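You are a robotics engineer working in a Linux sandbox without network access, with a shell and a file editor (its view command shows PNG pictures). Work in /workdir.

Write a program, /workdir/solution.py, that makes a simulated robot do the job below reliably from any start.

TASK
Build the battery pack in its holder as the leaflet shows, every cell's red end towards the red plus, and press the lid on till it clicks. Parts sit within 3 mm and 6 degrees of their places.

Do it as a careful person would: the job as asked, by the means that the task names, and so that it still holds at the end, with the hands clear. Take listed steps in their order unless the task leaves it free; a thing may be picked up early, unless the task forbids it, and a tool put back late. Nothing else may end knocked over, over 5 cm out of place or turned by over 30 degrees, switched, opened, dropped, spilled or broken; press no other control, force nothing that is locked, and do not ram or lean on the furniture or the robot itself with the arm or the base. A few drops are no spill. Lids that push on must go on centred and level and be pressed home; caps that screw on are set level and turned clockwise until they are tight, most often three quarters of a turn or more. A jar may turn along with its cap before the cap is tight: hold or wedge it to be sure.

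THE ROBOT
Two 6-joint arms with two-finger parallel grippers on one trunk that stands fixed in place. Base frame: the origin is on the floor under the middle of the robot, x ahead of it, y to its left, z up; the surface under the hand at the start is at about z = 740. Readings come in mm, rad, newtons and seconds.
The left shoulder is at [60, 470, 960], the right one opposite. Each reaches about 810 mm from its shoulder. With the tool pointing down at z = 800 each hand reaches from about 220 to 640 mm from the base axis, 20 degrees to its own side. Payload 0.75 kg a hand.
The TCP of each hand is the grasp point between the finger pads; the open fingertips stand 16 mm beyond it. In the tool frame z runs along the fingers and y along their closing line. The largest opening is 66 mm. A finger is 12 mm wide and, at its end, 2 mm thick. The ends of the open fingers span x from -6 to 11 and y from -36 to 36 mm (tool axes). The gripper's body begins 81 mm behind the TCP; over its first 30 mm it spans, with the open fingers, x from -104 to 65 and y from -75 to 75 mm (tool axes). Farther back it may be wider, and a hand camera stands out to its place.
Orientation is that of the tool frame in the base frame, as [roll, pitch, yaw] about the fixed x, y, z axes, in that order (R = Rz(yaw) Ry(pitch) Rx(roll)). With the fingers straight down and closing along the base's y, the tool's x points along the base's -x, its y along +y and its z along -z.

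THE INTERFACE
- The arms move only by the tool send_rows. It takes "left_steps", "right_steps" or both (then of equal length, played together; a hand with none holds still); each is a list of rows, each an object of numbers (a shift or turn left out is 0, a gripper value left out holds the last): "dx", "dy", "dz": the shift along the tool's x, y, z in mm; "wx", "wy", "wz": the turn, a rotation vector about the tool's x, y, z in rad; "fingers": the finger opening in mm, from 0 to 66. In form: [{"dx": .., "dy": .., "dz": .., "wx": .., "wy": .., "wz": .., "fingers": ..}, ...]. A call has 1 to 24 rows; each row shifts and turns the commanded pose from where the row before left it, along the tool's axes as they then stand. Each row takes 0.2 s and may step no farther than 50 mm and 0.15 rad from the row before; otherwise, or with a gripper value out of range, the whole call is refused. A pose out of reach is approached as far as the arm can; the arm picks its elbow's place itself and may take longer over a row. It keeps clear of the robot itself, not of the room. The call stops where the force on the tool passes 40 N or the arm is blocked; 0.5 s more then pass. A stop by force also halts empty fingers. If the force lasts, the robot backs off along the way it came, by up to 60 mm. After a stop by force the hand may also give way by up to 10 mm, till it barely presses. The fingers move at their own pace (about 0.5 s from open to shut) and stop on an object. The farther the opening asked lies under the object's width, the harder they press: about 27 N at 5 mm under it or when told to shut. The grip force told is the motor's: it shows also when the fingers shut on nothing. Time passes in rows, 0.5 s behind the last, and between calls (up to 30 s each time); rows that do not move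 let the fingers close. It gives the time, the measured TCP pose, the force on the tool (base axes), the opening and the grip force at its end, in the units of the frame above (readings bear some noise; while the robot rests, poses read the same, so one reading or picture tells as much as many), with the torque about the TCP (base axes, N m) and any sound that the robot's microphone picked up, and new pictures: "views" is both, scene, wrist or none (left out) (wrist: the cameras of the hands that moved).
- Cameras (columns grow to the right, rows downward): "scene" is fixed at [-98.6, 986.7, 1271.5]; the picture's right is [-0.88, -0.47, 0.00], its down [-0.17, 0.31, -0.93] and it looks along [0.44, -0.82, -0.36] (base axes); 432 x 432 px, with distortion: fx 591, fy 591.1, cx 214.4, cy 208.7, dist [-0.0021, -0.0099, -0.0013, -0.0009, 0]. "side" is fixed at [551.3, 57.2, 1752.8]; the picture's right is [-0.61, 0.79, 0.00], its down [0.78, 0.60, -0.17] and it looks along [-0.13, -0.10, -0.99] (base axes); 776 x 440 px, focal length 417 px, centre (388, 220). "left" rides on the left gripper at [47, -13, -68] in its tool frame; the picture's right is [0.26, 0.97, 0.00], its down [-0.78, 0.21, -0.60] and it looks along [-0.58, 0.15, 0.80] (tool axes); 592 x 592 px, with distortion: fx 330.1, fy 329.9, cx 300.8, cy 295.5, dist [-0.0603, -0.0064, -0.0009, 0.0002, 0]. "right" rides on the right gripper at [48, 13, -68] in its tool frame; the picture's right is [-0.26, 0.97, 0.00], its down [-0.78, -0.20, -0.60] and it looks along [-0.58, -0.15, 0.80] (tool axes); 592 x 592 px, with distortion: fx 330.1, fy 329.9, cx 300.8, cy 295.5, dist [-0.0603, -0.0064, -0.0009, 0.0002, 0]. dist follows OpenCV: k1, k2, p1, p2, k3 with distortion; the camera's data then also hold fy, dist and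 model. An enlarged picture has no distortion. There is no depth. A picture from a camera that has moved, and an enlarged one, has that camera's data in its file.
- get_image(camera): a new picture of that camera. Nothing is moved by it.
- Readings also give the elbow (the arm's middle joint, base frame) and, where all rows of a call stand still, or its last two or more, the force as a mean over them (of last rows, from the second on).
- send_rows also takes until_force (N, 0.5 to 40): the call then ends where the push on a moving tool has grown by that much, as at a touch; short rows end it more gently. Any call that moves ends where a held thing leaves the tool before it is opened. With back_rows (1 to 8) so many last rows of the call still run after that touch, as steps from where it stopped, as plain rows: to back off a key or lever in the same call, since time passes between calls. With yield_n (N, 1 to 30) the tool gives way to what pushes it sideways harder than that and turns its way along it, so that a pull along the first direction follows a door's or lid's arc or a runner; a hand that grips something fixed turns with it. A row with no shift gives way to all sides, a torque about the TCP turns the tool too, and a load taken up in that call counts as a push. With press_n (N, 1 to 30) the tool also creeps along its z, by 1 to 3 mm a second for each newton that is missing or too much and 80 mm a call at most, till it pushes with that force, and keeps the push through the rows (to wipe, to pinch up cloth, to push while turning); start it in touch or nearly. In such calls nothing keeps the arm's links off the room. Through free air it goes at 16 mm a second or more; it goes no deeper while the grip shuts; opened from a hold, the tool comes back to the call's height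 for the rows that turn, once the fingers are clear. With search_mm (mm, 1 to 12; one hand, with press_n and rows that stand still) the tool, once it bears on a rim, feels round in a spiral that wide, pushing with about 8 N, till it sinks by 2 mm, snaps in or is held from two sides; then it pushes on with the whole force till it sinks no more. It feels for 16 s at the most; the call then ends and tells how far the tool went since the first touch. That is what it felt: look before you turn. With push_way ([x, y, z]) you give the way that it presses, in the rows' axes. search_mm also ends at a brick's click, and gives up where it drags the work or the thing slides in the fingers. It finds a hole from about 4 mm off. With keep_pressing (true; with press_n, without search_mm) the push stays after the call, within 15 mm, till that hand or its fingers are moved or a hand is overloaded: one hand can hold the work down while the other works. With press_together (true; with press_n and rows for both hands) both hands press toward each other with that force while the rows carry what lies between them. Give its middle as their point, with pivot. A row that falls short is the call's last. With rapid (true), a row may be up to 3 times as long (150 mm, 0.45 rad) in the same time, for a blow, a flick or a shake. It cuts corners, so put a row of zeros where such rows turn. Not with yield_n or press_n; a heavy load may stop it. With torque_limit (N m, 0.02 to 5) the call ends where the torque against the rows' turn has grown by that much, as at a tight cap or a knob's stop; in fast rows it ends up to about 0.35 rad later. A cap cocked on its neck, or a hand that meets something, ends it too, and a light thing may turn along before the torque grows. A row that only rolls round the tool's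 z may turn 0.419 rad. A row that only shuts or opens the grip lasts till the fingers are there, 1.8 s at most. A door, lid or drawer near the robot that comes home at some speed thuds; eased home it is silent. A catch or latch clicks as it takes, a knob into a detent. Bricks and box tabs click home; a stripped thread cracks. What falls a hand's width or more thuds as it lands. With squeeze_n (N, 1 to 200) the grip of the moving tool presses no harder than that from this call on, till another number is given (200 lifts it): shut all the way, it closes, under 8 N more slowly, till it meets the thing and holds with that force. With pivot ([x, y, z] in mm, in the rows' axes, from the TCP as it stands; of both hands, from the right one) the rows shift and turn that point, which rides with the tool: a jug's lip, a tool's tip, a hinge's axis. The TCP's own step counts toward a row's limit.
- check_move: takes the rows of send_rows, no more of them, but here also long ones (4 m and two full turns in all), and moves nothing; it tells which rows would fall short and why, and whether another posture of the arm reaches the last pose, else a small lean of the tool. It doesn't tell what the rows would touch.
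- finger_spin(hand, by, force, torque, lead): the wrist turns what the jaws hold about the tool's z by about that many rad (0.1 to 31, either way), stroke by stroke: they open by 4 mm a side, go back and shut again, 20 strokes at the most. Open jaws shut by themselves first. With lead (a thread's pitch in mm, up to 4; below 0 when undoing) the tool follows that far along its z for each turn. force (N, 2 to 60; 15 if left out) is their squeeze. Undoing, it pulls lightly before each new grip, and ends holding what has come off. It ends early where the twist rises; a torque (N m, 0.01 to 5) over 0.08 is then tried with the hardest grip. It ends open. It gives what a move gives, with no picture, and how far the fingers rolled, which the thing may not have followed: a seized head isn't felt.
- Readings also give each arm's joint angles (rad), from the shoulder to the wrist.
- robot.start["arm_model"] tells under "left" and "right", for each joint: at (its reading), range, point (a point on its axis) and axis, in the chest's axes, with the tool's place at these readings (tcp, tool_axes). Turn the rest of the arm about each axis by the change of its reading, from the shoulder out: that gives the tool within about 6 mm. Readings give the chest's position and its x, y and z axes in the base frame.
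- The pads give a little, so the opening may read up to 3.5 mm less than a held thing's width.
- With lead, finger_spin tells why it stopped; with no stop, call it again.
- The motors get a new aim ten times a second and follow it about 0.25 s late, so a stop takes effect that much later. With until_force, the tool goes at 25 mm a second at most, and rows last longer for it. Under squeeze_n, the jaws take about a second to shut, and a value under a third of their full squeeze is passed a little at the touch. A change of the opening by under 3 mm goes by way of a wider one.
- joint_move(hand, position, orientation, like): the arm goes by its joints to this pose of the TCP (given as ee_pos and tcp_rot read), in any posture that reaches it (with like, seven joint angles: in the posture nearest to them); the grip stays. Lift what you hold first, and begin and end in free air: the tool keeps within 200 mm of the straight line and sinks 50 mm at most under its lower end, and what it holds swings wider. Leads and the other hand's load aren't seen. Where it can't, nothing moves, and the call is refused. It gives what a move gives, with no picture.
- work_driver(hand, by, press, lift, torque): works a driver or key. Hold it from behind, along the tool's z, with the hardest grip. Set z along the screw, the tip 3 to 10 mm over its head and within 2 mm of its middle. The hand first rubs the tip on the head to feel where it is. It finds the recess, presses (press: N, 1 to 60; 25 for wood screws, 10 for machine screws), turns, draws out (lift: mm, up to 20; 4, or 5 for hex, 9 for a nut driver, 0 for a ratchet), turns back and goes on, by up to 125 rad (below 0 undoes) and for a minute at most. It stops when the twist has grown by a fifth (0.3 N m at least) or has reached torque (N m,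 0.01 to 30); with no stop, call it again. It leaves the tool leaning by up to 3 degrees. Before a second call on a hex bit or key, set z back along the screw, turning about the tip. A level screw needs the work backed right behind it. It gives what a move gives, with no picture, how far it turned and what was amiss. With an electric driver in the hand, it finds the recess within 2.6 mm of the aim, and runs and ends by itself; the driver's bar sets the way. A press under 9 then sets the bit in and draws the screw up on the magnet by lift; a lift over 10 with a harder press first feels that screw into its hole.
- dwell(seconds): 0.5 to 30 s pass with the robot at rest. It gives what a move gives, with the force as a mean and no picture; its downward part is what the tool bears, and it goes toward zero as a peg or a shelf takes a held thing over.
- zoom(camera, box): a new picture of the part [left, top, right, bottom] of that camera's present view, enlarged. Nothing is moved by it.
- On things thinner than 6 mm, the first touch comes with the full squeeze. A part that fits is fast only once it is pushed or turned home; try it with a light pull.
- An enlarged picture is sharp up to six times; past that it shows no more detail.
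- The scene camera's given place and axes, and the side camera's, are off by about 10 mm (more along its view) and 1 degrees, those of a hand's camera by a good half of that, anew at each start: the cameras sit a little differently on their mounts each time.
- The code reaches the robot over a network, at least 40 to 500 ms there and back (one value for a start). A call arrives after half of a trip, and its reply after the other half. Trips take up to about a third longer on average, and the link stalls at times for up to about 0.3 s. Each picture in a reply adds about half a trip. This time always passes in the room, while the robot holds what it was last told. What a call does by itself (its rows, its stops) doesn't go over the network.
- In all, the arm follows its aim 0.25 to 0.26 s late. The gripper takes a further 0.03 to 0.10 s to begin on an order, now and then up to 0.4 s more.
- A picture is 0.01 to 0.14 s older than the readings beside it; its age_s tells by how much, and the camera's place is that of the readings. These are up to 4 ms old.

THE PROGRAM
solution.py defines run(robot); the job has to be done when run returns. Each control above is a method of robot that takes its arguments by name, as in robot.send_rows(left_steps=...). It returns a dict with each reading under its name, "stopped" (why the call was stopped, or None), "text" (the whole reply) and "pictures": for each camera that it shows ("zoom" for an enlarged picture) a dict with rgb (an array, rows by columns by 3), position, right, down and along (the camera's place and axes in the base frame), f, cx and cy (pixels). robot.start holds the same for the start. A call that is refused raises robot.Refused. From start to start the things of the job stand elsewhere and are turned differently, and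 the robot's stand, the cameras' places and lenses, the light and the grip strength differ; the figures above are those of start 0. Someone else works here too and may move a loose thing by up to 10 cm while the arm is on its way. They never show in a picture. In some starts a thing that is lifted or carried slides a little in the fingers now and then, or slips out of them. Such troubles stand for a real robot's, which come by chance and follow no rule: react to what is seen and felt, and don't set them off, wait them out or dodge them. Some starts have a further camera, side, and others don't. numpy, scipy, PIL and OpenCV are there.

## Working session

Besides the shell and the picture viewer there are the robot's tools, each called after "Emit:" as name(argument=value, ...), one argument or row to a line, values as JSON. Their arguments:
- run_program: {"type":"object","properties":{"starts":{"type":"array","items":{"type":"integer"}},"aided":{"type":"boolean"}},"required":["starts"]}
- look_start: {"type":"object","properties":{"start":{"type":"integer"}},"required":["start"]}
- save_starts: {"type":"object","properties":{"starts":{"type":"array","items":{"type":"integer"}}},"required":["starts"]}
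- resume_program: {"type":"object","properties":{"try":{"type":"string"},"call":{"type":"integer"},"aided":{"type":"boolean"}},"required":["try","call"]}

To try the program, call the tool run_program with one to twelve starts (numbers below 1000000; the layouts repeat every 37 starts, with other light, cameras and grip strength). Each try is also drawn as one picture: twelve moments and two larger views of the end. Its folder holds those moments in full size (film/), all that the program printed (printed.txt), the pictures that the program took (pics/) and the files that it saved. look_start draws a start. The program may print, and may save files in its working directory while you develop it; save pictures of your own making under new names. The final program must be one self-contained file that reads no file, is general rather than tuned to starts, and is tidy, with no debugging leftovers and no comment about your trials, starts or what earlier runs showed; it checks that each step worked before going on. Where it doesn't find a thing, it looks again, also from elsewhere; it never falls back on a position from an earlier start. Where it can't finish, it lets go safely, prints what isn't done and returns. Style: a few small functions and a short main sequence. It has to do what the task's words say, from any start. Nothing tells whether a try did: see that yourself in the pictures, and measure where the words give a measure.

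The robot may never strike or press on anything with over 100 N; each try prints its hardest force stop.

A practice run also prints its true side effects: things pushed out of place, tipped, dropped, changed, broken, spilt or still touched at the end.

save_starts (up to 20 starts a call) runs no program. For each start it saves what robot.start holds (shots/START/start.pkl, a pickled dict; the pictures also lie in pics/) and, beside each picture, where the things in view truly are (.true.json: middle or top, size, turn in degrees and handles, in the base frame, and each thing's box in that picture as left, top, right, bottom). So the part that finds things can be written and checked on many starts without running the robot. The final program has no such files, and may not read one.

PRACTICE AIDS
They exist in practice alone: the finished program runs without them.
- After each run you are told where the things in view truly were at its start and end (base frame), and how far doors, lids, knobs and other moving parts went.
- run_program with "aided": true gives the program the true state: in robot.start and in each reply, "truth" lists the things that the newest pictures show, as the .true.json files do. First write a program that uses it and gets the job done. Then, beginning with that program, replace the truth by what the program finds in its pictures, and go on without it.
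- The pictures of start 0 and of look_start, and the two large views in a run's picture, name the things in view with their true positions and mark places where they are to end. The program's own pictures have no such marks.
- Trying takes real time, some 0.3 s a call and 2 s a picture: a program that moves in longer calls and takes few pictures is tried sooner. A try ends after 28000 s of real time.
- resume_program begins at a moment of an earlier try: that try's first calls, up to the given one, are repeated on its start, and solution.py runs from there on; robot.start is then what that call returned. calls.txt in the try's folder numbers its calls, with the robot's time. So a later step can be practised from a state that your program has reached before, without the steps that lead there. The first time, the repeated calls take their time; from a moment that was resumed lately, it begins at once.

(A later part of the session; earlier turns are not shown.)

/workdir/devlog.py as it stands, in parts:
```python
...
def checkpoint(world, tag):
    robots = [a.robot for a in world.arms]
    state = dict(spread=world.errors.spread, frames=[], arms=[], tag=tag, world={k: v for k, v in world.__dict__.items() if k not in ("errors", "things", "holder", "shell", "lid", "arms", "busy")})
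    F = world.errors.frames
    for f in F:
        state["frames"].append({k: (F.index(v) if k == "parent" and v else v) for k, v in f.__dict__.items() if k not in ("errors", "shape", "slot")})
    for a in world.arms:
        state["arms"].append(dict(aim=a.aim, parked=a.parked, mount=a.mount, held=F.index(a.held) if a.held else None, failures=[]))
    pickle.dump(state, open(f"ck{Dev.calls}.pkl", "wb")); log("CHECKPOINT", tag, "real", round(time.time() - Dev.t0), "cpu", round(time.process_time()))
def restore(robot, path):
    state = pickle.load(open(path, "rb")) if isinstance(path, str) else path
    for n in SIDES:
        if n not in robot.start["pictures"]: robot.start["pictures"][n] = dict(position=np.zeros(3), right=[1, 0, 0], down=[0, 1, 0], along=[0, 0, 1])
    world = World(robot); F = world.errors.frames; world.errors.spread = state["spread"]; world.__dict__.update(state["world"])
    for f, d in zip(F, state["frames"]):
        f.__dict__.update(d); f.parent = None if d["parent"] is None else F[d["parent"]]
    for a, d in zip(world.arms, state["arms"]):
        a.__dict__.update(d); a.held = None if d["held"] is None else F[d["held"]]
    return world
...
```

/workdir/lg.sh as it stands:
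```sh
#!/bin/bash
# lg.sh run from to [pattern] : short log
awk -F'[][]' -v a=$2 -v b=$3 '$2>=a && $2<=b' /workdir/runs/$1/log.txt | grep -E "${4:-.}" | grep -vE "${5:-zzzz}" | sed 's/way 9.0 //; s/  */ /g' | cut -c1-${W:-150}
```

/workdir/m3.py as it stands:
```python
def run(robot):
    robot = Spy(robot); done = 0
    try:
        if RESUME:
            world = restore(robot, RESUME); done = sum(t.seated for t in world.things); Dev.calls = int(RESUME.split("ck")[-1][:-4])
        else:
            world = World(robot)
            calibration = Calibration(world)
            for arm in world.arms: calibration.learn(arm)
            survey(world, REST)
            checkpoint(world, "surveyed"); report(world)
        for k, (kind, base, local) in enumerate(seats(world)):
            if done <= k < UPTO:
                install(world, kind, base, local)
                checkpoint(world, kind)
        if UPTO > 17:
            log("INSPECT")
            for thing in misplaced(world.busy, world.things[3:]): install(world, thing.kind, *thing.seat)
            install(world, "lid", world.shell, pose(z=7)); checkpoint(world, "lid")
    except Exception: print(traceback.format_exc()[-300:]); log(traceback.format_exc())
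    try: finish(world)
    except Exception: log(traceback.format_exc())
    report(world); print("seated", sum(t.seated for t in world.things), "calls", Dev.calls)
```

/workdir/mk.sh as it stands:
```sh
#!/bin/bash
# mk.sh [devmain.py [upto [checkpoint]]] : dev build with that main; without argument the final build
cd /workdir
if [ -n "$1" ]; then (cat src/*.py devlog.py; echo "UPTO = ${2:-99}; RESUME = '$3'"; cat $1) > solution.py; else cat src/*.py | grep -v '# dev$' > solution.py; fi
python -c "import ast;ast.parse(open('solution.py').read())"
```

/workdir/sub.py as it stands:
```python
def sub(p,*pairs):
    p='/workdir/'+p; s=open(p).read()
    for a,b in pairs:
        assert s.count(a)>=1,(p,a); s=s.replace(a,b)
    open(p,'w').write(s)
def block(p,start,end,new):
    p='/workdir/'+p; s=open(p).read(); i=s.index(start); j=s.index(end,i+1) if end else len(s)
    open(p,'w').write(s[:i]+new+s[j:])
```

Emit:
run_program(
  starts=[75,76,78,79,82,87,88,89,97,98,107,109],
  aided=true,
)

```text
start 75: the program ran to its end; ended at 305 s after 144 calls; force stops 0; side effects: none; picture: runs/023_start75/film.png
truly, at the start (base frame, mm): grey pack shell middle [418.0, 48.0, 746.0], turned 78.0 degrees; nickel contact plate middle [517.0, 360.0, 755.0], turned -90.0 degrees; nickel contact plate middle [517.0, 320.0, 755.0], turned -90.0 degrees; nickel contact plate middle [517.0, 280.0, 755.0], turned -90.0 degrees; nickel contact plate middle [517.0, 240.0, 755.0], turned -90.0 degrees; green guard board middle [572.0, 300.0, 755.0], turned -90.0 degrees; blue pack connector middle [449.0, 340.0, 749.0], turned -56.0 degrees; white thermal cutout middle [468.0, 191.0, 748.0], turned 153.0 degrees; lithium cell middle [514.0, -187.0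, 755.0], turned -92.0 degrees; lithium cell middle [511.0, -271.0, 755.0], turned 88.0 degrees; lithium cell middle [552.0, -188.0, 755.0], turned -92.0 degrees; lithium cell middle [549.0, -272.0, 755.0], turned -92.0 degrees; lithium cell middle [590.0, -190.0, 755.0], turned 88.0 degrees; lithium cell middle [587.0, -274.0, 755.0], turned -92.0 degrees; lithium cell middle [628.0, -191.0, 755.0], turned 88.0 degrees; lithium cell middle [625.0, -275.0, 755.0], turned -92.0 degrees
truly, at the end (base frame, mm): grey pack shell middle [558.0, 40.0, 754.0], turned -90.0 degrees; nickel contact plate middle [517.0, 360.0, 755.0], turned -90.0 degrees; nickel contact plate middle [517.0, 320.0, 755.0], turned -90.0 degrees; nickel contact plate middle [517.0, 280.0, 755.0], turned -90.0 degrees; nickel contact plate middle [517.0, 240.0, 755.0], turned -90.0 degrees; green guard board middle [572.0, 300.0, 755.0], turned -90.0 degrees; blue pack connector middle [449.0, 340.0, 749.0], turned -56.0 degrees; white thermal cutout middle [468.0, 191.0, 748.0], turned 153.0 degrees; lithium cell middle [514.0, -187.0, 755.0], turned -92.0 degrees; lithium cell middle [511.0, -271.0, 755.0], turned 88.0 degrees; lithium cell middle [552.0, -188.0, 755.0], turned -92.0 degrees; lithium cell middle [549.0, -272.0, 755.0], turned -92.0 degrees; lithium cell middle [590.0, -190.0, 755.0], turned 88.0 degrees; lithium cell middle [587.0, -274.0, 755.0], turned -92.0 degrees; lithium cell middle [628.0, -191.0, 755.0], turned 88.0 degrees; lithium cell middle [625.0, -275.0, 755.0], turned -92.0 degrees
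dump(state, open(f"ck{Dev.calls}.pkl", "wb")); log("CHECKPOINT", tag, "real", round(time.time() - Dev.t0), "cpu", round(time.process_time()))
    ~~~~~~~~~~~^^^^^^^^^^^^^^^^^^^^^^^^^^^^^^^^^^^^^^^^^
_pickle.PicklingError: Can't pickle <class '<run_path>.Thing'>: import of module '<run_path>' failed

seated 1 calls 144

start 76: the program ran to its end; ended at 266 s after 113 calls; force stops 0; side effects: none; picture: runs/023_start76/film.png
truly, at the start (base frame, mm): grey pack shell middle [405.0, 79.0, 746.0], turned -97.0 degrees; nickel contact plate middle [487.0, 361.0, 755.0], turned -84.0 degrees; nickel contact plate middle [491.0, 322.0, 755.0], turned -84.0 degrees; nickel contact plate middle [496.0, 282.0, 755.0], turned -84.0 degrees; nickel contact plate middle [500.0, 242.0, 755.0], turned -84.0 degrees; green guard board middle [548.0, 308.0, 755.0], turned -84.0 degrees; blue pack connector middle [391.0, 323.0, 749.0], turned 59.0 degrees; white thermal cutout middle [648.0, 54.0, 748.0], turned 107.0 degrees; lithium cell middle [446.0, -173.0, 755.0], turned -88.0 degrees; lithium cell middle [449.0, -257.0, 755.0], turned 92.0 degrees; lithium cell middle [484.0, -172.0, 755.0], turned -88.0 degrees; lithium cell middle [487.0, -256.0, 755.0], turned -88.0 degrees; lithium cell middle [522.0, -171.0, 755.0], turned 92.0 degrees; lithium cell middle [525.0, -255.0, 755.0], turned -88.0 degrees; lithium cell middle [560.0, -170.0, 755.0], turned 92.0 degrees; lithium cell middle [563.0, -254.0, 755.0], turned -88.0 degrees
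truly, at the end (base frame, mm): grey pack shell middle [558.0, 40.0, 754.0], turned -90.0 degrees; nickel contact plate middle [487.0, 361.0, 755.0], turned -84.0 degrees; nickel contact plate middle [491.0, 322.0, 755.0], turned -84.0 degrees; nickel contact plate middle [496.0, 282.0, 755.0], turned -84.0 degrees; nickel contact plate middle [500.0, 242.0, 755.0], turned -84.0 degrees; green guard board middle [548.0, 308.0, 755.0], turned -84.0 degrees; blue pack connector middle [391.0, 323.0, 749.0], turned 59.0 degrees; white thermal cutout middle [648.0, 54.0, 748.0], turned 107.0 degrees; lithium cell middle [446.0, -173.0, 755.0], turned -88.0 degrees; lithium cell middle [449.0, -257.0, 755.0], turned 92.0 degrees; lithium cell middle [484.0, -172.0, 755.0], turned -88.0 degrees; lithium cell middle [487.0, -256.0, 755.0], turned -88.0 degrees; lithium cell middle [522.0, -171.0, 755.0], turned 92.0 degrees; lithium cell middle [525.0, -255.0, 755.0], turned -88.0 degrees; lithium cell middle [560.0, -170.0, 755.0], turned 92.0 degrees; lithium cell middle [563.0, -254.0, 755.0], turned -88.0 degrees
dump(state, open(f"ck{Dev.calls}.pkl", "wb")); log("CHECKPOINT", tag, "real", round(time.time() - Dev.t0), "cpu", round(time.process_time()))
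    ~~~~~~~~~~~^^^^^^^^^^^^^^^^^^^^^^^^^^^^^^^^^^^^^^^^^
_pickle.PicklingError: Can't pickle <class '<run_path>.Thing'>: import of module '<run_path>' failed

seated 1 calls 113

start 78: the program ran to its end; ended at 410 s after 166 calls; force stops 0; side effects: none; picture: runs/023_start78/film.png
truly, at the start (base frame, mm): grey pack shell middle [390.0, 61.0, 746.0], turned -90.0 degrees; nickel contact plate middle [406.0, 386.0, 755.0], turned -92.0 degrees; nickel contact plate middle [404.0, 346.0, 755.0], turned -92.0 degrees; nickel contact plate middle [402.0, 306.0, 755.0], turned -92.0 degrees; nickel contact plate middle [401.0, 266.0, 755.0], turned -92.0 degrees; green guard board middle [458.0, 324.0, 755.0], turned -92.0 degrees; blue pack connector middle [659.0, 140.0, 749.0], turned -86.0 degrees; white thermal cutout middle [679.0, 221.0, 748.0], turned -46.0 degrees; lithium cell middle [371.0, -145.0, 755.0], turned -78.0 degrees; lithium cell middle [388.0, -228.0, 755.0], turned 102.0 degrees; lithium cell middle [408.0, -138.0, 755.0], turned -78.0 degrees; lithium cell middle [425.0, -220.0, 755.0], turned -78.0 degrees; lithium cell middle [445.0, -130.0, 755.0], turned 102.0 degrees; lithium cell middle [462.0, -212.0, 755.0], turned -78.0 degrees; lithium cell middle [483.0, -122.0, 755.0], turned 102.0 degrees; lithium cell middle [500.0, -205.0, 755.0], turned -78.0 degrees
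truly, at the end (base frame, mm): grey pack shell middle [558.0, 91.0, 754.0], turned -90.0 degrees; nickel contact plate middle [406.0, 386.0, 755.0], turned -92.0 degrees; nickel contact plate middle [404.0, 346.0, 755.0], turned -92.0 degrees; nickel contact plate middle [402.0, 306.0, 755.0], turned -92.0 degrees; nickel contact plate middle [401.0, 266.0, 755.0], turned -92.0 degrees; green guard board middle [458.0, 324.0, 755.0], turned -92.0 degrees; blue pack connector middle [659.0, 140.0, 749.0], turned -86.0 degrees; white thermal cutout middle [679.0, 221.0, 748.0], turned -46.0 degrees; lithium cell middle [371.0, -145.0, 755.0], turned -78.0 degrees; lithium cell middle [388.0, -228.0, 755.0], turned 102.0 degrees; lithium cell middle [408.0, -138.0, 755.0], turned -78.0 degrees; lithium cell middle [425.0, -220.0, 755.0], turned -78.0 degrees; lithium cell middle [445.0, -130.0, 755.0], turned 102.0 degrees; lithium cell middle [462.0, -212.0, 755.0], turned -78.0 degrees; lithium cell middle [483.0, -122.0, 755.0], turned 102.0 degrees; lithium cell middle [500.0, -205.0, 755.0], turned -78.0 degrees
dump(state, open(f"ck{Dev.calls}.pkl", "wb")); log("CHECKPOINT", tag, "real", round(time.time() - Dev.t0), "cpu", round(time.process_time()))
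    ~~~~~~~~~~~^^^^^^^^^^^^^^^^^^^^^^^^^^^^^^^^^^^^^^^^^
_pickle.PicklingError: Can't pickle <class '<run_path>.Thing'>: import of module '<run_path>' failed

seated 1 calls 166

start 79: the program ran to its end; ended at 254 s after 117 calls; force stops 0; side effects: none; picture: runs/023_start79/film.png
truly, at the start (base frame, mm): grey pack shell middle [407.0, 34.0, 746.0], turned -112.0 degrees; nickel contact plate middle [459.0, 353.0, 755.0], turned -76.0 degrees; nickel contact plate middle [468.0, 314.0, 755.0], turned -76.0 degrees; nickel contact plate middle [478.0, 275.0, 755.0], turned -76.0 degrees; nickel contact plate middle [487.0, 236.0, 755.0], turned -76.0 degrees; green guard board middle [526.0, 308.0, 755.0], turned -76.0 degrees; blue pack connector middle [634.0, 71.0, 749.0], turned 80.0 degrees; white thermal cutout middle [391.0, 237.0, 748.0], turned -66.0 degrees; lithium cell middle [485.0, -177.0, 755.0], turned -89.0 degrees; lithium cell middle [486.0, -261.0, 755.0], turned 91.0 degrees; lithium cell middle [523.0, -177.0, 755.0], turned -89.0 degrees; lithium cell middle [524.0, -261.0, 755.0], turned -89.0 degrees; lithium cell middle [561.0, -176.0, 755.0], turned 91.0 degrees; lithium cell middle [562.0, -260.0, 755.0], turned -89.0 degrees; lithium cell middle [599.0, -176.0, 755.0], turned 91.0 degrees; lithium cell middle [600.0, -260.0, 755.0], turned -89.0 degrees
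truly, at the end (base frame, mm): grey pack shell middle [559.0, 40.0, 754.0], turned -90.0 degrees; nickel contact plate middle [459.0, 353.0, 755.0], turned -76.0 degrees; nickel contact plate middle [468.0, 314.0, 755.0], turned -76.0 degrees; nickel contact plate middle [478.0, 275.0, 755.0], turned -76.0 degrees; nickel contact plate middle [487.0, 236.0, 755.0], turned -76.0 degrees; green guard board middle [526.0, 308.0, 755.0], turned -76.0 degrees; blue pack connector middle [634.0, 71.0, 749.0], turned 80.0 degrees; white thermal cutout middle [391.0, 237.0, 748.0], turned -66.0 degrees; lithium cell middle [485.0, -177.0, 755.0], turned -89.0 degrees; lithium cell middle [486.0, -261.0, 755.0], turned 91.0 degrees; lithium cell middle [523.0, -177.0, 755.0], turned -89.0 degrees; lithium cell middle [524.0, -261.0, 755.0], turned -89.0 degrees; lithium cell middle [561.0, -176.0, 755.0], turned 91.0 degrees; lithium cell middle [562.0, -260.0, 755.0], turned -89.0 degrees; lithium cell middle [599.0, -176.0, 755.0], turned 91.0 degrees; lithium cell middle [600.0, -260.0, 755.0], turned -89.0 degrees
dump(state, open(f"ck{Dev.calls}.pkl", "wb")); log("CHECKPOINT", tag, "real", round(time.time() - Dev.t0), "cpu", round(time.process_time()))
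    ~~~~~~~~~~~^^^^^^^^^^^^^^^^^^^^^^^^^^^^^^^^^^^^^^^^^
_pickle.PicklingError: Can't pickle <class '<run_path>.Thing'>: import of module '<run_path>' failed

seated 1 calls 117

start 82: the program ran to its end; ended at 300 s after 117 calls; force stops 0; side effects: none; picture: runs/023_start82/film.png
truly, at the start (base frame, mm): grey pack shell middle [349.0, 145.0, 746.0], turned 75.0 degrees; nickel contact plate middle [527.0, 413.0, 755.0], turned -100.0 degrees; nickel contact plate middle [520.0, 374.0, 755.0], turned -100.0 degrees; nickel contact plate middle [513.0, 334.0, 755.0], turned -100.0 degrees; nickel contact plate middle [506.0, 295.0, 755.0], turned -100.0 degrees; green guard board middle [571.0, 344.0, 755.0], turned -100.0 degrees; blue pack connector middle [331.0, -19.0, 749.0], turned 27.0 degrees; white thermal cutout middle [333.0, 366.0, 748.0], turned -147.0 degrees; lithium cell middle [389.0, -110.0, 755.0], turned -91.0 degrees; lithium cell middle [387.0, -194.0, 755.0], turned 89.0 degrees; lithium cell middle [427.0, -111.0, 755.0], turned -91.0 degrees; lithium cell middle [425.0, -195.0, 755.0], turned -91.0 degrees; lithium cell middle [465.0, -111.0, 755.0], turned 89.0 degrees; lithium cell middle [463.0, -195.0, 755.0], turned -91.0 degrees; lithium cell middle [503.0, -112.0, 755.0], turned 89.0 degrees; lithium cell middle [501.0, -196.0, 755.0], turned -91.0 degrees
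truly, at the end (base frame, mm): grey pack shell middle [509.0, 90.0, 754.0], turned -90.0 degrees; nickel contact plate middle [527.0, 413.0, 755.0], turned -100.0 degrees; nickel contact plate middle [520.0, 374.0, 755.0], turned -100.0 degrees; nickel contact plate middle [513.0, 334.0, 755.0], turned -100.0 degrees; nickel contact plate middle [506.0, 295.0, 755.0], turned -100.0 degrees; green guard board middle [571.0, 344.0, 755.0], turned -100.0 degrees; blue pack connector middle [331.0, -19.0, 749.0], turned 27.0 degrees; white thermal cutout middle [333.0, 366.0, 748.0], turned -147.0 degrees; lithium cell middle [389.0, -110.0, 755.0], turned -91.0 degrees; lithium cell middle [387.0, -194.0, 755.0], turned 89.0 degrees; lithium cell middle [427.0, -111.0, 755.0], turned -91.0 degrees; lithium cell middle [425.0, -195.0, 755.0], turned -91.0 degrees; lithium cell middle [465.0, -111.0, 755.0], turned 89.0 degrees; lithium cell middle [463.0, -195.0, 755.0], turned -91.0 degrees; lithium cell middle [503.0, -112.0, 755.0], turned 89.0 degrees; lithium cell middle [501.0, -196.0, 755.0], turned -91.0 degrees
dump(state, open(f"ck{Dev.calls}.pkl", "wb")); log("CHECKPOINT", tag, "real", round(time.time() - Dev.t0), "cpu", round(time.process_time()))
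    ~~~~~~~~~~~^^^^^^^^^^^^^^^^^^^^^^^^^^^^^^^^^^^^^^^^^
_pickle.PicklingError: Can't pickle <class '<run_path>.Thing'>: import of module '<run_path>' failed

seated 1 calls 117

start 87: the program ran to its end; ended at 289 s after 125 calls; force stops 0; side effects: none; picture: runs/023_start87/film.png
truly, at the start (base frame, mm): grey pack shell middle [361.0, 5.0, 746.0], turned -85.0 degrees; nickel contact plate middle [471.0, 296.0, 755.0], turned -90.0 degrees; nickel contact plate middle [471.0, 256.0, 755.0], turned -90.0 degrees; nickel contact plate middle [471.0, 216.0, 755.0], turned -90.0 degrees; nickel contact plate middle [471.0, 176.0, 755.0], turned -90.0 degrees; green guard board middle [526.0, 236.0, 755.0], turned -90.0 degrees; blue pack connector middle [400.0, 275.0, 749.0], turned 127.0 degrees; white thermal cutout middle [370.0, 339.0, 748.0], turned -176.0 degrees; lithium cell middle [369.0, -186.0, 755.0], turned -115.0 degrees; lithium cell middle [333.0, -262.0, 755.0], turned 65.0 degrees; lithium cell middle [404.0, -203.0, 755.0], turned -115.0 degrees; lithium cell middle [368.0, -279.0, 755.0], turned -115.0 degrees; lithium cell middle [438.0, -219.0, 755.0], turned 65.0 degrees; lithium cell middle [402.0, -295.0, 755.0], turned -115.0 degrees; lithium cell middle [472.0, -235.0, 755.0], turned 65.0 degrees; lithium cell middle [437.0, -311.0, 755.0], turned -115.0 degrees
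truly, at the end (base frame, mm): grey pack shell middle [509.0, -9.0, 754.0], turned -90.0 degrees; nickel contact plate middle [471.0, 296.0, 755.0], turned -90.0 degrees; nickel contact plate middle [471.0, 256.0, 755.0], turned -90.0 degrees; nickel contact plate middle [471.0, 216.0, 755.0], turned -90.0 degrees; nickel contact plate middle [471.0, 176.0, 755.0], turned -90.0 degrees; green guard board middle [526.0, 236.0, 755.0], turned -90.0 degrees; blue pack connector middle [400.0, 275.0, 749.0], turned 127.0 degrees; white thermal cutout middle [370.0, 339.0, 748.0], turned -176.0 degrees; lithium cell middle [369.0, -186.0, 755.0], turned -115.0 degrees; lithium cell middle [333.0, -262.0, 755.0], turned 65.0 degrees; lithium cell middle [404.0, -203.0, 755.0], turned -115.0 degrees; lithium cell middle [368.0, -279.0, 755.0], turned -115.0 degrees; lithium cell middle [438.0, -219.0, 755.0], turned 65.0 degrees; lithium cell middle [402.0, -295.0, 755.0], turned -115.0 degrees; lithium cell middle [472.0, -235.0, 755.0], turned 65.0 degrees; lithium cell middle [437.0, -311.0, 755.0], turned -115.0 degrees
dump(state, open(f"ck{Dev.calls}.pkl", "wb")); log("CHECKPOINT", tag, "real", round(time.time() - Dev.t0), "cpu", round(time.process_time()))
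    ~~~~~~~~~~~^^^^^^^^^^^^^^^^^^^^^^^^^^^^^^^^^^^^^^^^^
_pickle.PicklingError: Can't pickle <class '<run_path>.Thing'>: import of module '<run_path>' failed

seated 1 calls 125

start 88: the program ran to its end; ended at 283 s after 111 calls; force stops 0; side effects: none; picture: runs/023_start88/film.png
truly, at the start (base frame, mm): grey pack shell middle [418.0, 90.0, 746.0], turned -90.0 degrees; nickel contact plate middle [530.0, 402.0, 755.0], turned -93.0 degrees; nickel contact plate middle [528.0, 362.0, 755.0], turned -93.0 degrees; nickel contact plate middle [526.0, 322.0, 755.0], turned -93.0 degrees; nickel contact plate middle [524.0, 282.0, 755.0], turned -93.0 degrees; green guard board middle [582.0, 339.0, 755.0], turned -93.0 degrees; blue pack connector middle [402.0, 294.0, 749.0], turned -168.0 degrees; white thermal cutout middle [434.0, 262.0, 748.0], turned -180.0 degrees; lithium cell middle [432.0, -98.0, 755.0], turned -107.0 degrees; lithium cell middle [407.0, -179.0, 755.0], turned 73.0 degrees; lithium cell middle [468.0, -109.0, 755.0], turned -107.0 degrees; lithium cell middle [444.0, -190.0, 755.0], turned -107.0 degrees; lithium cell middle [504.0, -121.0, 755.0], turned 73.0 degrees; lithium cell middle [480.0, -201.0, 755.0], turned -107.0 degrees; lithium cell middle [541.0, -132.0, 755.0], turned 73.0 degrees; lithium cell middle [516.0, -212.0, 755.0], turned -107.0 degrees
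truly, at the end (base frame, mm): grey pack shell middle [558.0, 90.0, 754.0], turned -90.0 degrees; nickel contact plate middle [530.0, 402.0, 755.0], turned -93.0 degrees; nickel contact plate middle [528.0, 362.0, 755.0], turned -93.0 degrees; nickel contact plate middle [526.0, 322.0, 755.0], turned -93.0 degrees; nickel contact plate middle [524.0, 282.0, 755.0], turned -93.0 degrees; green guard board middle [582.0, 339.0, 755.0], turned -93.0 degrees; blue pack connector middle [402.0, 294.0, 749.0], turned -168.0 degrees; white thermal cutout middle [434.0, 262.0, 748.0], turned -180.0 degrees; lithium cell middle [432.0, -98.0, 755.0], turned -107.0 degrees; lithium cell middle [407.0, -179.0, 755.0], turned 73.0 degrees; lithium cell middle [468.0, -109.0, 755.0], turned -107.0 degrees; lithium cell middle [444.0, -190.0, 755.0], turned -107.0 degrees; lithium cell middle [504.0, -121.0, 755.0], turned 73.0 degrees; lithium cell middle [480.0, -201.0, 755.0], turned -107.0 degrees; lithium cell middle [541.0, -132.0, 755.0], turned 73.0 degrees; lithium cell middle [516.0, -212.0, 755.0], turned -107.0 degrees
dump(state, open(f"ck{Dev.calls}.pkl", "wb")); log("CHECKPOINT", tag, "real", round(time.time() - Dev.t0), "cpu", round(time.process_time()))
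    ~~~~~~~~~~~^^^^^^^^^^^^^^^^^^^^^^^^^^^^^^^^^^^^^^^^^
_pickle.PicklingError: Can't pickle <class '<run_path>.Thing'>: import of module '<run_path>' failed

seated 1 calls 111

start 89: the program ran to its end; ended at 317 s after 111 calls; force stops 0; side effects: none; picture: runs/023_start89/film.png
truly, at the start (base frame, mm): grey pack shell middle [307.0, -26.0, 746.0], turned -87.0 degrees; nickel contact plate middle [419.0, 270.0, 755.0], turned -97.0 degrees; nickel contact plate middle [414.0, 230.0, 755.0], turned -97.0 degrees; nickel contact plate middle [409.0, 191.0, 755.0], turned -97.0 degrees; nickel contact plate middle [404.0, 151.0, 755.0], turned -97.0 degrees; green guard board middle [466.0, 204.0, 755.0], turned -97.0 degrees; blue pack connector middle [540.0, 61.0, 749.0], turned 27.0 degrees; white thermal cutout middle [329.0, 192.0, 748.0], turned 74.0 degrees; lithium cell middle [290.0, -271.0, 755.0], turned -94.0 degrees; lithium cell middle [284.0, -355.0, 755.0], turned 86.0 degrees; lithium cell middle [328.0, -274.0, 755.0], turned -94.0 degrees; lithium cell middle [322.0, -357.0, 755.0], turned -94.0 degrees; lithium cell middle [366.0, -276.0, 755.0], turned 86.0 degrees; lithium cell middle [360.0, -360.0, 755.0], turned -94.0 degrees; lithium cell middle [404.0, -279.0, 755.0], turned 86.0 degrees; lithium cell middle [398.0, -363.0, 755.0], turned -94.0 degrees
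truly, at the end (base frame, mm): grey pack shell middle [459.0, -60.0, 754.0], turned -90.0 degrees; nickel contact plate middle [419.0, 270.0, 755.0], turned -97.0 degrees; nickel contact plate middle [414.0, 230.0, 755.0], turned -97.0 degrees; nickel contact plate middle [409.0, 191.0, 755.0], turned -97.0 degrees; nickel contact plate middle [404.0, 151.0, 755.0], turned -97.0 degrees; green guard board middle [466.0, 204.0, 755.0], turned -97.0 degrees; blue pack connector middle [540.0, 61.0, 749.0], turned 27.0 degrees; white thermal cutout middle [329.0, 192.0, 748.0], turned 74.0 degrees; lithium cell middle [290.0, -271.0, 755.0], turned -94.0 degrees; lithium cell middle [284.0, -355.0, 755.0], turned 86.0 degrees; lithium cell middle [328.0, -274.0, 755.0], turned -94.0 degrees; lithium cell middle [322.0, -357.0, 755.0], turned -94.0 degrees; lithium cell middle [366.0, -276.0, 755.0], turned 86.0 degrees; lithium cell middle [360.0, -360.0, 755.0], turned -94.0 degrees; lithium cell middle [404.0, -279.0, 755.0], turned 86.0 degrees; lithium cell middle [398.0, -363.0, 755.0], turned -94.0 degrees
dump(state, open(f"ck{Dev.calls}.pkl", "wb")); log("CHECKPOINT", tag, "real", round(time.time() - Dev.t0), "cpu", round(time.process_time()))
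    ~~~~~~~~~~~^^^^^^^^^^^^^^^^^^^^^^^^^^^^^^^^^^^^^^^^^
_pickle.PicklingError: Can't pickle <class '<run_path>.Thing'>: import of module '<run_path>' failed

seated 1 calls 111

start 97: the program ran to its end; ended at 296 s after 126 calls; force stops 0; side effects: none; picture: runs/023_start97/film.png
truly, at the start (base frame, mm): grey pack shell middle [293.0, -109.0, 746.0], turned -89.0 degrees; nickel contact plate middle [376.0, 219.0, 755.0], turned -95.0 degrees; nickel contact plate middle [372.0, 179.0, 755.0], turned -95.0 degrees; nickel contact plate middle [368.0, 139.0, 755.0], turned -95.0 degrees; nickel contact plate middle [364.0, 99.0, 755.0], turned -95.0 degrees; green guard board middle [425.0, 154.0, 755.0], turned -95.0 degrees; blue pack connector middle [268.0, 110.0, 749.0], turned -78.0 degrees; white thermal cutout middle [286.0, 40.0, 748.0], turned 140.0 degrees; lithium cell middle [361.0, -329.0, 755.0], turned -83.0 degrees; lithium cell middle [371.0, -413.0, 755.0], turned 97.0 degrees; lithium cell middle [399.0, -325.0, 755.0], turned -83.0 degrees; lithium cell middle [409.0, -408.0, 755.0], turned -83.0 degrees; lithium cell middle [437.0, -320.0, 755.0], turned 97.0 degrees; lithium cell middle [447.0, -404.0, 755.0], turned -83.0 degrees; lithium cell middle [475.0, -316.0, 755.0], turned 97.0 degrees; lithium cell middle [484.0, -399.0, 755.0], turned -83.0 degrees
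truly, at the end (base frame, mm): grey pack shell middle [458.0, -110.0, 754.0], turned -90.0 degrees; nickel contact plate middle [376.0, 219.0, 755.0], turned -95.0 degrees; nickel contact plate middle [372.0, 179.0, 755.0], turned -95.0 degrees; nickel contact plate middle [368.0, 139.0, 755.0], turned -95.0 degrees; nickel contact plate middle [364.0, 99.0, 755.0], turned -95.0 degrees; green guard board middle [425.0, 154.0, 755.0], turned -95.0 degrees; blue pack connector middle [268.0, 110.0, 749.0], turned -78.0 degrees; white thermal cutout middle [286.0, 40.0, 748.0], turned 140.0 degrees; lithium cell middle [361.0, -329.0, 755.0], turned -83.0 degrees; lithium cell middle [371.0, -413.0, 755.0], turned 97.0 degrees; lithium cell middle [399.0, -325.0, 755.0], turned -83.0 degrees; lithium cell middle [409.0, -408.0, 755.0], turned -83.0 degrees; lithium cell middle [437.0, -320.0, 755.0], turned 97.0 degrees; lithium cell middle [447.0, -404.0, 755.0], turned -83.0 degrees; lithium cell middle [475.0, -316.0, 755.0], turned 97.0 degrees; lithium cell middle [484.0, -399.0, 755.0], turned -83.0 degrees
dump(state, open(f"ck{Dev.calls}.pkl", "wb")); log("CHECKPOINT", tag, "real", round(time.time() - Dev.t0), "cpu", round(time.process_time()))
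    ~~~~~~~~~~~^^^^^^^^^^^^^^^^^^^^^^^^^^^^^^^^^^^^^^^^^
_pickle.PicklingError: Can't pickle <class '<run_path>.Thing'>: import of module '<run_path>' failed

seated 1 calls 126

start 98: the program ran to its end; ended at 256 s after 113 calls; force stops 0; side effects: none; picture: runs/023_start98/film.png
truly, at the start (base frame, mm): grey pack shell middle [301.0, -97.0, 746.0], turned -90.0 degrees; nickel contact plate middle [318.0, 210.0, 755.0], turned -103.0 degrees; nickel contact plate middle [309.0, 171.0, 755.0], turned -103.0 degrees; nickel contact plate middle [300.0, 132.0, 755.0], turned -103.0 degrees; nickel contact plate middle [290.0, 93.0, 755.0], turned -103.0 degrees; green guard board middle [358.0, 139.0, 755.0], turned -103.0 degrees; blue pack connector middle [477.0, 63.0, 749.0], turned -175.0 degrees; white thermal cutout middle [438.0, 67.0, 748.0], turned 101.0 degrees; lithium cell middle [375.0, -330.0, 755.0], turned -83.0 degrees; lithium cell middle [385.0, -413.0, 755.0], turned 97.0 degrees; lithium cell middle [413.0, -325.0, 755.0], turned -83.0 degrees; lithium cell middle [423.0, -409.0, 755.0], turned -83.0 degrees; lithium cell middle [451.0, -321.0, 755.0], turned 97.0 degrees; lithium cell middle [461.0, -404.0, 755.0], turned -83.0 degrees; lithium cell middle [489.0, -317.0, 755.0], turned 97.0 degrees; lithium cell middle [498.0, -400.0, 755.0], turned -83.0 degrees
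truly, at the end (base frame, mm): grey pack shell middle [458.0, -110.0, 754.0], turned -90.0 degrees; nickel contact plate middle [318.0, 210.0, 755.0], turned -103.0 degrees; nickel contact plate middle [309.0, 171.0, 755.0], turned -103.0 degrees; nickel contact plate middle [300.0, 132.0, 755.0], turned -103.0 degrees; nickel contact plate middle [290.0, 93.0, 755.0], turned -103.0 degrees; green guard board middle [358.0, 139.0, 755.0], turned -103.0 degrees; blue pack connector middle [477.0, 63.0, 749.0], turned -175.0 degrees; white thermal cutout middle [438.0, 67.0, 748.0], turned 101.0 degrees; lithium cell middle [375.0, -330.0, 755.0], turned -83.0 degrees; lithium cell middle [385.0, -413.0, 755.0], turned 97.0 degrees; lithium cell middle [413.0, -325.0, 755.0], turned -83.0 degrees; lithium cell middle [423.0, -409.0, 755.0], turned -83.0 degrees; lithium cell middle [451.0, -321.0, 755.0], turned 97.0 degrees; lithium cell middle [461.0, -404.0, 755.0], turned -83.0 degrees; lithium cell middle [489.0, -317.0, 755.0], turned 97.0 degrees; lithium cell middle [498.0, -400.0, 755.0], turned -83.0 degrees
dump(state, open(f"ck{Dev.calls}.pkl", "wb")); log("CHECKPOINT", tag, "real", round(time.time() - Dev.t0), "cpu", round(time.process_time()))
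    ~~~~~~~~~~~^^^^^^^^^^^^^^^^^^^^^^^^^^^^^^^^^^^^^^^^^
_pickle.PicklingError: Can't pickle <class '<run_path>.Thing'>: import of module '<run_path>' failed

seated 1 calls 113

start 107: the program ran to its end; ended at 341 s after 181 calls; force stops 0; side effects: none; picture: runs/023_start107/film.png
truly, at the start (base frame, mm): grey pack shell middle [409.0, -61.0, 746.0], turned -114.0 degrees; nickel contact plate middle [549.0, 278.0, 755.0], turned -95.0 degrees; nickel contact plate middle [546.0, 238.0, 755.0], turned -95.0 degrees; nickel contact plate middle [542.0, 198.0, 755.0], turned -95.0 degrees; nickel contact plate middle [538.0, 158.0, 755.0], turned -95.0 degrees; green guard board middle [598.0, 213.0, 755.0], turned -95.0 degrees; blue pack connector middle [440.0, 249.0, 749.0], turned -8.0 degrees; white thermal cutout middle [357.0, 99.0, 748.0], turned 50.0 degrees; lithium cell middle [407.0, -266.0, 755.0], turned -89.0 degrees; lithium cell middle [408.0, -350.0, 755.0], turned 91.0 degrees; lithium cell middle [445.0, -266.0, 755.0], turned -89.0 degrees; lithium cell middle [446.0, -350.0, 755.0], turned -89.0 degrees; lithium cell middle [483.0, -265.0, 755.0], turned 91.0 degrees; lithium cell middle [484.0, -349.0, 755.0], turned -89.0 degrees; lithium cell middle [521.0, -265.0, 755.0], turned 91.0 degrees; lithium cell middle [522.0, -349.0, 755.0], turned -89.0 degrees
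truly, at the end (base frame, mm): grey pack shell middle [558.0, -60.0, 754.0], turned -90.0 degrees; nickel contact plate middle [549.0, 278.0, 755.0], turned -95.0 degrees; nickel contact plate middle [546.0, 238.0, 755.0], turned -95.0 degrees; nickel contact plate middle [542.0, 198.0, 755.0], turned -95.0 degrees; nickel contact plate middle [538.0, 158.0, 755.0], turned -95.0 degrees; green guard board middle [598.0, 213.0, 755.0], turned -95.0 degrees; blue pack connector middle [440.0, 249.0, 749.0], turned -8.0 degrees; white thermal cutout middle [357.0, 99.0, 748.0], turned 50.0 degrees; lithium cell middle [407.0, -266.0, 755.0], turned -89.0 degrees; lithium cell middle [408.0, -350.0, 755.0], turned 91.0 degrees; lithium cell middle [445.0, -266.0, 755.0], turned -89.0 degrees; lithium cell middle [446.0, -350.0, 755.0], turned -89.0 degrees; lithium cell middle [483.0, -265.0, 755.0], turned 91.0 degrees; lithium cell middle [484.0, -349.0, 755.0], turned -89.0 degrees; lithium cell middle [521.0, -265.0, 755.0], turned 91.0 degrees; lithium cell middle [522.0, -349.0, 755.0], turned -89.0 degrees
Trying again: the shell is not in the hand
dump(state, open(f"ck{Dev.calls}.pkl", "wb")); log("CHECKPOINT", tag, "real", round(time.time() - Dev.t0), "cpu", round(time.process_time()))
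    ~~~~~~~~~~~^^^^^^^^^^^^^^^^^^^^^^^^^^^^^^^^^^^^^^^^^
_pickle.PicklingError: Can't pickle <class '<run_path>.Thing'>: import of module '<run_path>' failed

seated 1 calls 181

start 109: the program ran to its end; ended at 446 s after 175 calls; force stops 0; side effects: none; picture: runs/023_start109/film.png
truly, at the start (base frame, mm): grey pack shell middle [365.0, -40.0, 746.0], turned 74.0 degrees; nickel contact plate middle [401.0, 309.0, 755.0], turned -95.0 degrees; nickel contact plate middle [398.0, 269.0, 755.0], turned -95.0 degrees; nickel contact plate middle [395.0, 229.0, 755.0], turned -95.0 degrees; nickel contact plate middle [391.0, 189.0, 755.0], turned -95.0 degrees; green guard board middle [451.0, 244.0, 755.0], turned -95.0 degrees; blue pack connector middle [298.0, 228.0, 749.0], turned -19.0 degrees; white thermal cutout middle [313.0, 332.0, 748.0], turned 171.0 degrees; lithium cell middle [424.0, -239.0, 755.0], turned -88.0 degrees; lithium cell middle [427.0, -323.0, 755.0], turned 92.0 degrees; lithium cell middle [462.0, -238.0, 755.0], turned -88.0 degrees; lithium cell middle [465.0, -322.0, 755.0], turned -88.0 degrees; lithium cell middle [500.0, -237.0, 755.0], turned 92.0 degrees; lithium cell middle [503.0, -321.0, 755.0], turned -88.0 degrees; lithium cell middle [538.0, -236.0, 755.0], turned 92.0 degrees; lithium cell middle [541.0, -320.0, 755.0], turned -88.0 degrees
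truly, at the end (base frame, mm): grey pack shell middle [509.0, -10.0, 754.0], turned -90.0 degrees; nickel contact plate middle [401.0, 309.0, 755.0], turned -95.0 degrees; nickel contact plate middle [398.0, 269.0, 755.0], turned -95.0 degrees; nickel contact plate middle [395.0, 229.0, 755.0], turned -95.0 degrees; nickel contact plate middle [391.0, 189.0, 755.0], turned -95.0 degrees; green guard board middle [451.0, 244.0, 755.0], turned -95.0 degrees; blue pack connector middle [298.0, 228.0, 749.0], turned -19.0 degrees; white thermal cutout middle [313.0, 332.0, 748.0], turned 171.0 degrees; lithium cell middle [424.0, -239.0, 755.0], turned -88.0 degrees; lithium cell middle [427.0, -323.0, 755.0], turned 92.0 degrees; lithium cell middle [462.0, -238.0, 755.0], turned -88.0 degrees; lithium cell middle [465.0, -322.0, 755.0], turned -88.0 degrees; lithium cell middle [500.0, -237.0, 755.0], turned 92.0 degrees; lithium cell middle [503.0, -321.0, 755.0], turned -88.0 degrees; lithium cell middle [538.0, -236.0, 755.0], turned 92.0 degrees; lithium cell middle [541.0, -320.0, 755.0], turned -88.0 degrees
dump(state, open(f"ck{Dev.calls}.pkl", "wb")); log("CHECKPOINT", tag, "real", round(time.time() - Dev.t0), "cpu", round(time.process_time()))
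    ~~~~~~~~~~~^^^^^^^^^^^^^^^^^^^^^^^^^^^^^^^^^^^^^^^^^
_pickle.PicklingError: Can't pickle <class '<run_path>.Thing'>: import of module '<run_path>' failed

seated 1 calls 175
```

```bash
cd /workdir; python - <<'E'
from sub import *
sub('devlog.py',('''{k: (F.index(v) if k == "parent" and v else v) for''','''{k: (F.index(v) if k == "parent" and v else (F.index(v[0]), v[1]) if k == "seat" and v else v) for'''),
('''else F[d["parent"]]
''','''else F[d["parent"]]
        if d.get("seat"): f.seat = F[d["seat"][0]], d["seat"][1]
'''))
E
./mk.sh m3.py; python st.py 023; W=140 ./lg.sh 023_start107 70 150 "PLAN|grasp|reach|LOST|SETB|TEXT|shell" "holder|TRUE" | head -24;  W=140 ./lg.sh 023_start109 70 150 "PLAN|grasp|reach|LOST|SETB|TEXT|table" | head
```

```text
start75  [77]shelL>:t [110]shelL:+ !ss '<run_path>.Thing'>: import of module '<run_path>' failed
start76  [77]shelL:+ !ss '<run_path>.Thing'>: import of module '<run_path>' failed
start78  [117]shelL:xa+ !ss '<run_path>.Thing'>: import of module '<run_path>' failed
start79  [82]shelL:+ !ss '<run_path>.Thing'>: import of module '<run_path>' failed
start82  [78]shelL:+ !ss '<run_path>.Thing'>: import of module '<run_path>' failed
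start87  [80]shelR:x+ !ss '<run_path>.Thing'>: import of module '<run_path>' failed
start88  [75]shelL:+ !ss '<run_path>.Thing'>: import of module '<run_path>' failed
start89  [76]shelR:+ !ss '<run_path>.Thing'>: import of module '<run_path>' failed
start97  [75]shelR:x+ !ss '<run_path>.Thing'>: import of module '<run_path>' failed
start98  [77]shelR:+ !ss '<run_path>.Thing'>: import of module '<run_path>' failed
start107  [78]shelR:LSF [99]shelR:axxx+ !ss '<run_path>.Thing'>: import of module '<run_path>' failed
start109  [96]shelR:t [124]shelR:a+ !ss '<run_path>.Thing'>: import of module '<run_path>' failed
[78] shell True False (406.4 -56.7 739.5 | 0.2 -0.3 -113.2) 
[78] PLAN shell 5.15 right at (406.4 -56.7 739.5 | 0.2 -0.3 -113.2) grip (20.4 -11.1 19.5 | 0.0 28.0 0.0) direct True
[81] see shell 0.67/498 (407.0 -55.6 742.1 | -0.2 -0.1 -113.3) [-1.18 0.09 2.66 -0.41 0.17 -0.09]
[91] reach [ 0.19 -0.53 -0.53]
[92] grasp shell 24.1 (20.8 -11.1 18.6 | 0.0 28.9 0.0) was (20.8 -10.5 18.6 | 0.6 28.9 0.4)
[94] LOST shell (407.1 -55.8 776.3 | 0.1 -0.0 -113.3)
[94] SETBACK the shell is not in the hand
[95] TEXT ['stopped in row 3 (right hand): the held thing left the tool; the commanded pose is now the measured one']
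[99] see shell 0.62/351 way 1.0 (406.7 -60.0 740.2 | 0.4 0.3 -113.3) 
[99] NOT shell 0.17/232 way -1.0 (213.2 -26.9 740.5 | -0.1 0.1 2.5) 
[99] NOT shell 0.09/214 way -1.0 (394.7 45.7 739.6 | 0.0 -0.1 -62.9) 
[99] PLAN shell 8.04 right at (406.4 -59.9 740.4 | -0.2 0.3 -113.4) grip (22.7 -11.1 22.4 | 0.0 -21.0 180.0) direct True
[103] see shell 0.63/363 (406.1 -61.1 740.3 | -0.1 0.3 -113.5) [ 1.18 0.22 -0.15 0.11 -0.03 -0.08]
[113] reach [ 0.37 -0.75 -0.32]
[114] grasp shell 24.1 (23.5 -11.1 21.4 | 0.0 -21.3 180.0) was (23.5 -10.6 21.4 | -0.1 -21.3 -179.2)
[117] see shell 0.61/170 (408.2 -62.9 773.2 | -0.1 0.2 -113.2) [-0.54 0.22 0.83 -0.14 0.16 -0.36]
[119] see shell 0.59/170 (557.3 -58.3 774.2 | -0.1 0.2 -89.8) [ 0.01 0.02 0.07 0.03 0.05 -0. ]
[121] see shell 0.58/170 (555.6 -56.7 761.8 | -0.3 -0.3 -89.7) [ 0.02 -0. 0.03 0.01 -0.01 0.01]
[131] see shell 0.58/170 (552.3 -60.2 759.2 | -0.7 -0.4 -89.5) [ 0.01 -0. -0. 0.03 -0.02 0.02]
[143] see shell 0.61/169 (559.3 -56.5 767.1 | 1.5 0.2 -90.1) [-0.03 0.22 0.5 1.4 0.34 -0.16]
[96] PLAN shell 10.02 right at (371.9 -45.3 739.5 | 0.3 0.2 74.1) grip (7.1 -11.1 20.5 | 0.0 14.0 0.0) direct True
[108] reach [-0.14 -0.83 -1.43]
[109] grasp shell 24.2 (6.7 -11.1 18.8 | 0.0 13.5 0.0) was (6.7 -10.2 18.8 | -0.4 13.6 0.5)
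[119] table [-0.61 1.3 1.99 0.13 0.21 -0.12]
[124] PLAN shell 2.53 right at (347.6 -50.6 740.7 | -0.1 0.1 -80.3) grip (11.9 -11.1 18.6 | 0.0 35.0 0.0) direct True
[134] reach [ 0.99 0.65 -0.51]
[135] grasp shell 24.0 (11.8 -11.1 18.4 | 0.0 35.3 0.0) was (11.8 -9.2 18.4 | 0.4 35.3 0.5)
```

```bash
cd /workdir; W=150 ./lg.sh 023_start107 118 175 "above|down|TRUE|square|TEXT| S r" | head -50
```

```text
[119] TRUE shell off [ 2.67 0.42 -0.39] rel [0. 0. 0.] tilt 0 mine 0.2 yaw -0.2
[121] TRUE shell off [ 2.37 0.03 -0.1 ] rel [0. 0. 0.] tilt 1 mine 0.4 yaw -0.3
[121] square [-0.59 0.32 3.19 0.31 0.3 -0.12]
[122] S r t275 miss 3 -1 6 -2 0 2 | lag 1 -3 -1 -5 5 7 | F [-21. -13. 3.] step 0 4 2 1 -7 -1 [ 0.01 -2.7 -0.96]
[123] S r t276 miss 1 -6 -4 1 3 -1 | lag 4 -7 4 1 -1 0 | F [-24. -14. 2.] step -4 20 -39 0 24 0 [-1.36 0.91 3.99]
[124] S r t277 miss -1 1 -5 2 -2 -3 | lag 2 5 -12 0 3 1 | F [7. 6. 2.] step 0 0 13 0 -11 -3 [-0.92 1.53 -0.03]
[125] S r t278 miss 0 1 -3 -2 -1 1 | lag 0 9 -11 -2 3 2 | F [-6. -5. 3.] step 0 0 5 0 0 0 [-0.57 1.45 -0.1 ]
[126] S r t278 miss 0 1 -6 1 2 2 | lag -2 15 -13 0 4 1 | F [-8. -6. 2.] step 0 0 4 0 0 0 [-0.76 1.24 -0.31]
[127] S r t279 miss 0 -4 10 1 -5 -3 | lag -1 11 3 -1 -1 1 | F [11. 7. 1.] step 0 0 9 0 -5 0 [ 0.65 -0.79 -1.33]
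[127] above [ 0.65 -0.79 0.47 -0.54 -0.43 0.26]
[131] TRUE shell off [ 2.84 0.29 -0.47] rel [0. 0. 0.] tilt 1 mine 0.8 yaw -0.5
[131] square [-3.39 3.62 5.88 0.74 0.4 -0.34]
[132] square [-1.12 3.42 6.64 0.89 0.44 -0.11]
[133] square [-0.5 1.91 2.61 0.17 0.28 -0.3 ]
[134] square [0.05 1.16 3.87 0.23 0.17 0.09]
[135] S r t291 miss 1 -7 7 -1 -2 1 | lag 4 -8 15 -2 -7 5 | F [-23. -15. 2.] step -2 17 -25 0 14 0 [-0.01 -0.43 1.46]
[136] S r t292 miss -1 1 -3 2 1 -1 | lag -1 -1 5 1 -3 0 | F [-24. -15. 2.] step 0 5 -5 0 0 0 [-0.35 0.46 0.61]
[137] S r t292 miss 1 2 -1 -2 0 0 | lag 0 0 5 -2 2 2 | F [-22. -14. 4.] step 0 5 -1 0 0 0 [-0.01 -0.33 -0.63]
[137] above [-0.01 -0.33 1.48 -0.61 -0.39 0.07]
[138] S r t293 miss 0 0 -5 3 -3 -10 | lag 0 -1 -12 1 1 -6 | F [17. 10. 7.] step 0 0 19 4 -27 -10 [-1.52 1.51 2.4 ]
[139] S r t294 miss 0 -11 8 -1 -1 -2 | lag 1 -12 15 2 -6 -6 | F [-23. -15. 4.] step 0 21 -31 -2 22 11 [-0.3 0.23 4.14]
[139] down 6.1 [-1.81 1.72 -1.26 -0.11 0.01 0.39]
[143] TRUE shell off [ 2.53 -0.42 0.08] rel [0. 0. 0.] tilt 2 mine 0.2 yaw -0.1
[143] square [-1.07 -3.41 -2.02 -1.47 -0.23 0.24]
[144] square [ 4.75 -2.01 -5.97 -0.68 -0.6 -0.46]
[145] square [-1.97 -1.08 0.69 -0.16 0.04 0.29]
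[146] square [ 0.91 0.16 -0.4 -0.12 -0.31 -0.02]
[147] S r t305 miss 2 -1 -3 -2 2 4 | lag 5 -2 4 1 -3 6 | F [-25. -15. 3.] step -2 16 -26 -2 19 0 [-1.32 -0.06 1.61]
[148] S r t305 miss -1 -2 -1 0 -1 5 | lag 2 -3 -2 1 4 9 | F [-7. -4. 4.] step -2 5 0 0 -3 -6 [-0.11 1.55 1.82]
[149] S r t306 miss 0 1 -2 0 3 2 | lag -3 0 3 2 8 -1 | F [-21. -15. 3.] step 2 6 -1 0 0 0 [-0.59 -0.53 -0.75]
[150] S r t307 miss 1 -1 -6 0 4 5 | lag 2 4 -14 -1 9 9 | F [4. 3. 3.] step 0 0 11 0 -16 -4 [-1.62 0.61 2.55]
[151] S r t308 miss 0 -1 -3 1 2 0 | lag 3 6 -11 -1 6 4 | F [8. 6. 2.] step -1 0 9 0 -6 -5 [-0.96 0.38 1.43]
[152] S r t308 miss -1 2 -3 0 2 -2 | lag 0 10 -11 -1 7 1 | F [4. 4. 3.] step 0 0 5 0 -3 0 [-0.25 0.02 -0.74]
[152] above [-0.25 0.02 1.06 -0.21 -0.08 0.14]
[153] S r t309 miss 0 -4 -3 4 0 -7 | lag 0 -1 -10 1 4 -2 | F [18. 11. 8.] step 0 0 18 2 -23 -6 [-1.37 1.25 3.69]
[153] down 6.1 [-1.37 1.25 -0.31 0.45 0.43 0.27]
[157] TRUE shell off [ 2.18 -0.14 -0.25] rel [0. 0. 0.] tilt 1 mine 0.1 yaw -0.2
[157] square [-2.76 -1.92 2.03 -0.14 -0.15 -0.01]
[158] S r t314 miss -1 -1 8 1 -6 -1 | lag -4 -2 7 0 -1 -2 | F [0. 0. 4.] step 5 5 0 0 -5 0 [ 1.51 -0. -1.53]
[159] S r t315 miss -2 -4 10 0 -5 -1 | lag -5 -5 17 1 -6 -5 | F [-16. -11. 3.] step 2 2 -4 0 0 1 [ 1.72 -0.24 -0.76]
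[160] S r t316 miss -1 6 -7 0 11 0 | lag -4 5 0 1 6 -4 | F [-23. -15. 3.] step 2 4 -10 0 3 3 [ 1.25 -0.88 -2.18]
[161] S r t317 miss 0 1 1 -1 1 -1 | lag -3 0 8 1 -4 -5 | F [-24. -16. 3.] step 1 9 -15 0 3 3 [ 0.35 -0.11 -0.98]
[161] above [ 0.35 -0.11 0.82 -0.34 -0.04 0.06]
[162] S r t318 miss 2 -3 -8 1 6 0 | lag 0 -4 -1 2 5 -2 | F [-28. -18. 6.] step 0 14 -11 0 0 0 [-1.91 0.29 4.1 ]
[162] down 6.1 [-1.91 0.29 0.1 -0.28 0.07 0.28]
[166] TRUE shell off [ 2.39 -0.29 0.42] rel [0. 0. 0.] tilt 0 mine 0.2 yaw 0.1
[166] square [-2.17 -3.04 2.69 0.08 -0.01 0.3 ]
[167] square [ 1.46 0.98 0.72 0.04 -0.06 -0.04]
[168] S r t325 miss 4 0 -9 -2 0 0 | lag 6 -1 -1 -2 -5 4 | F [-23. -15. 2.] step -4 16 -23 0 15 0 [-2.67 0.96 2.52]
[169] S r t325 miss 0 3 0 -2 -2 1 | lag 3 10 -7 -4 3 5 | F [11. 6. 1.] step -3 0 13 1 -7 -8 [ 0.25 0.17 -3.18]
```

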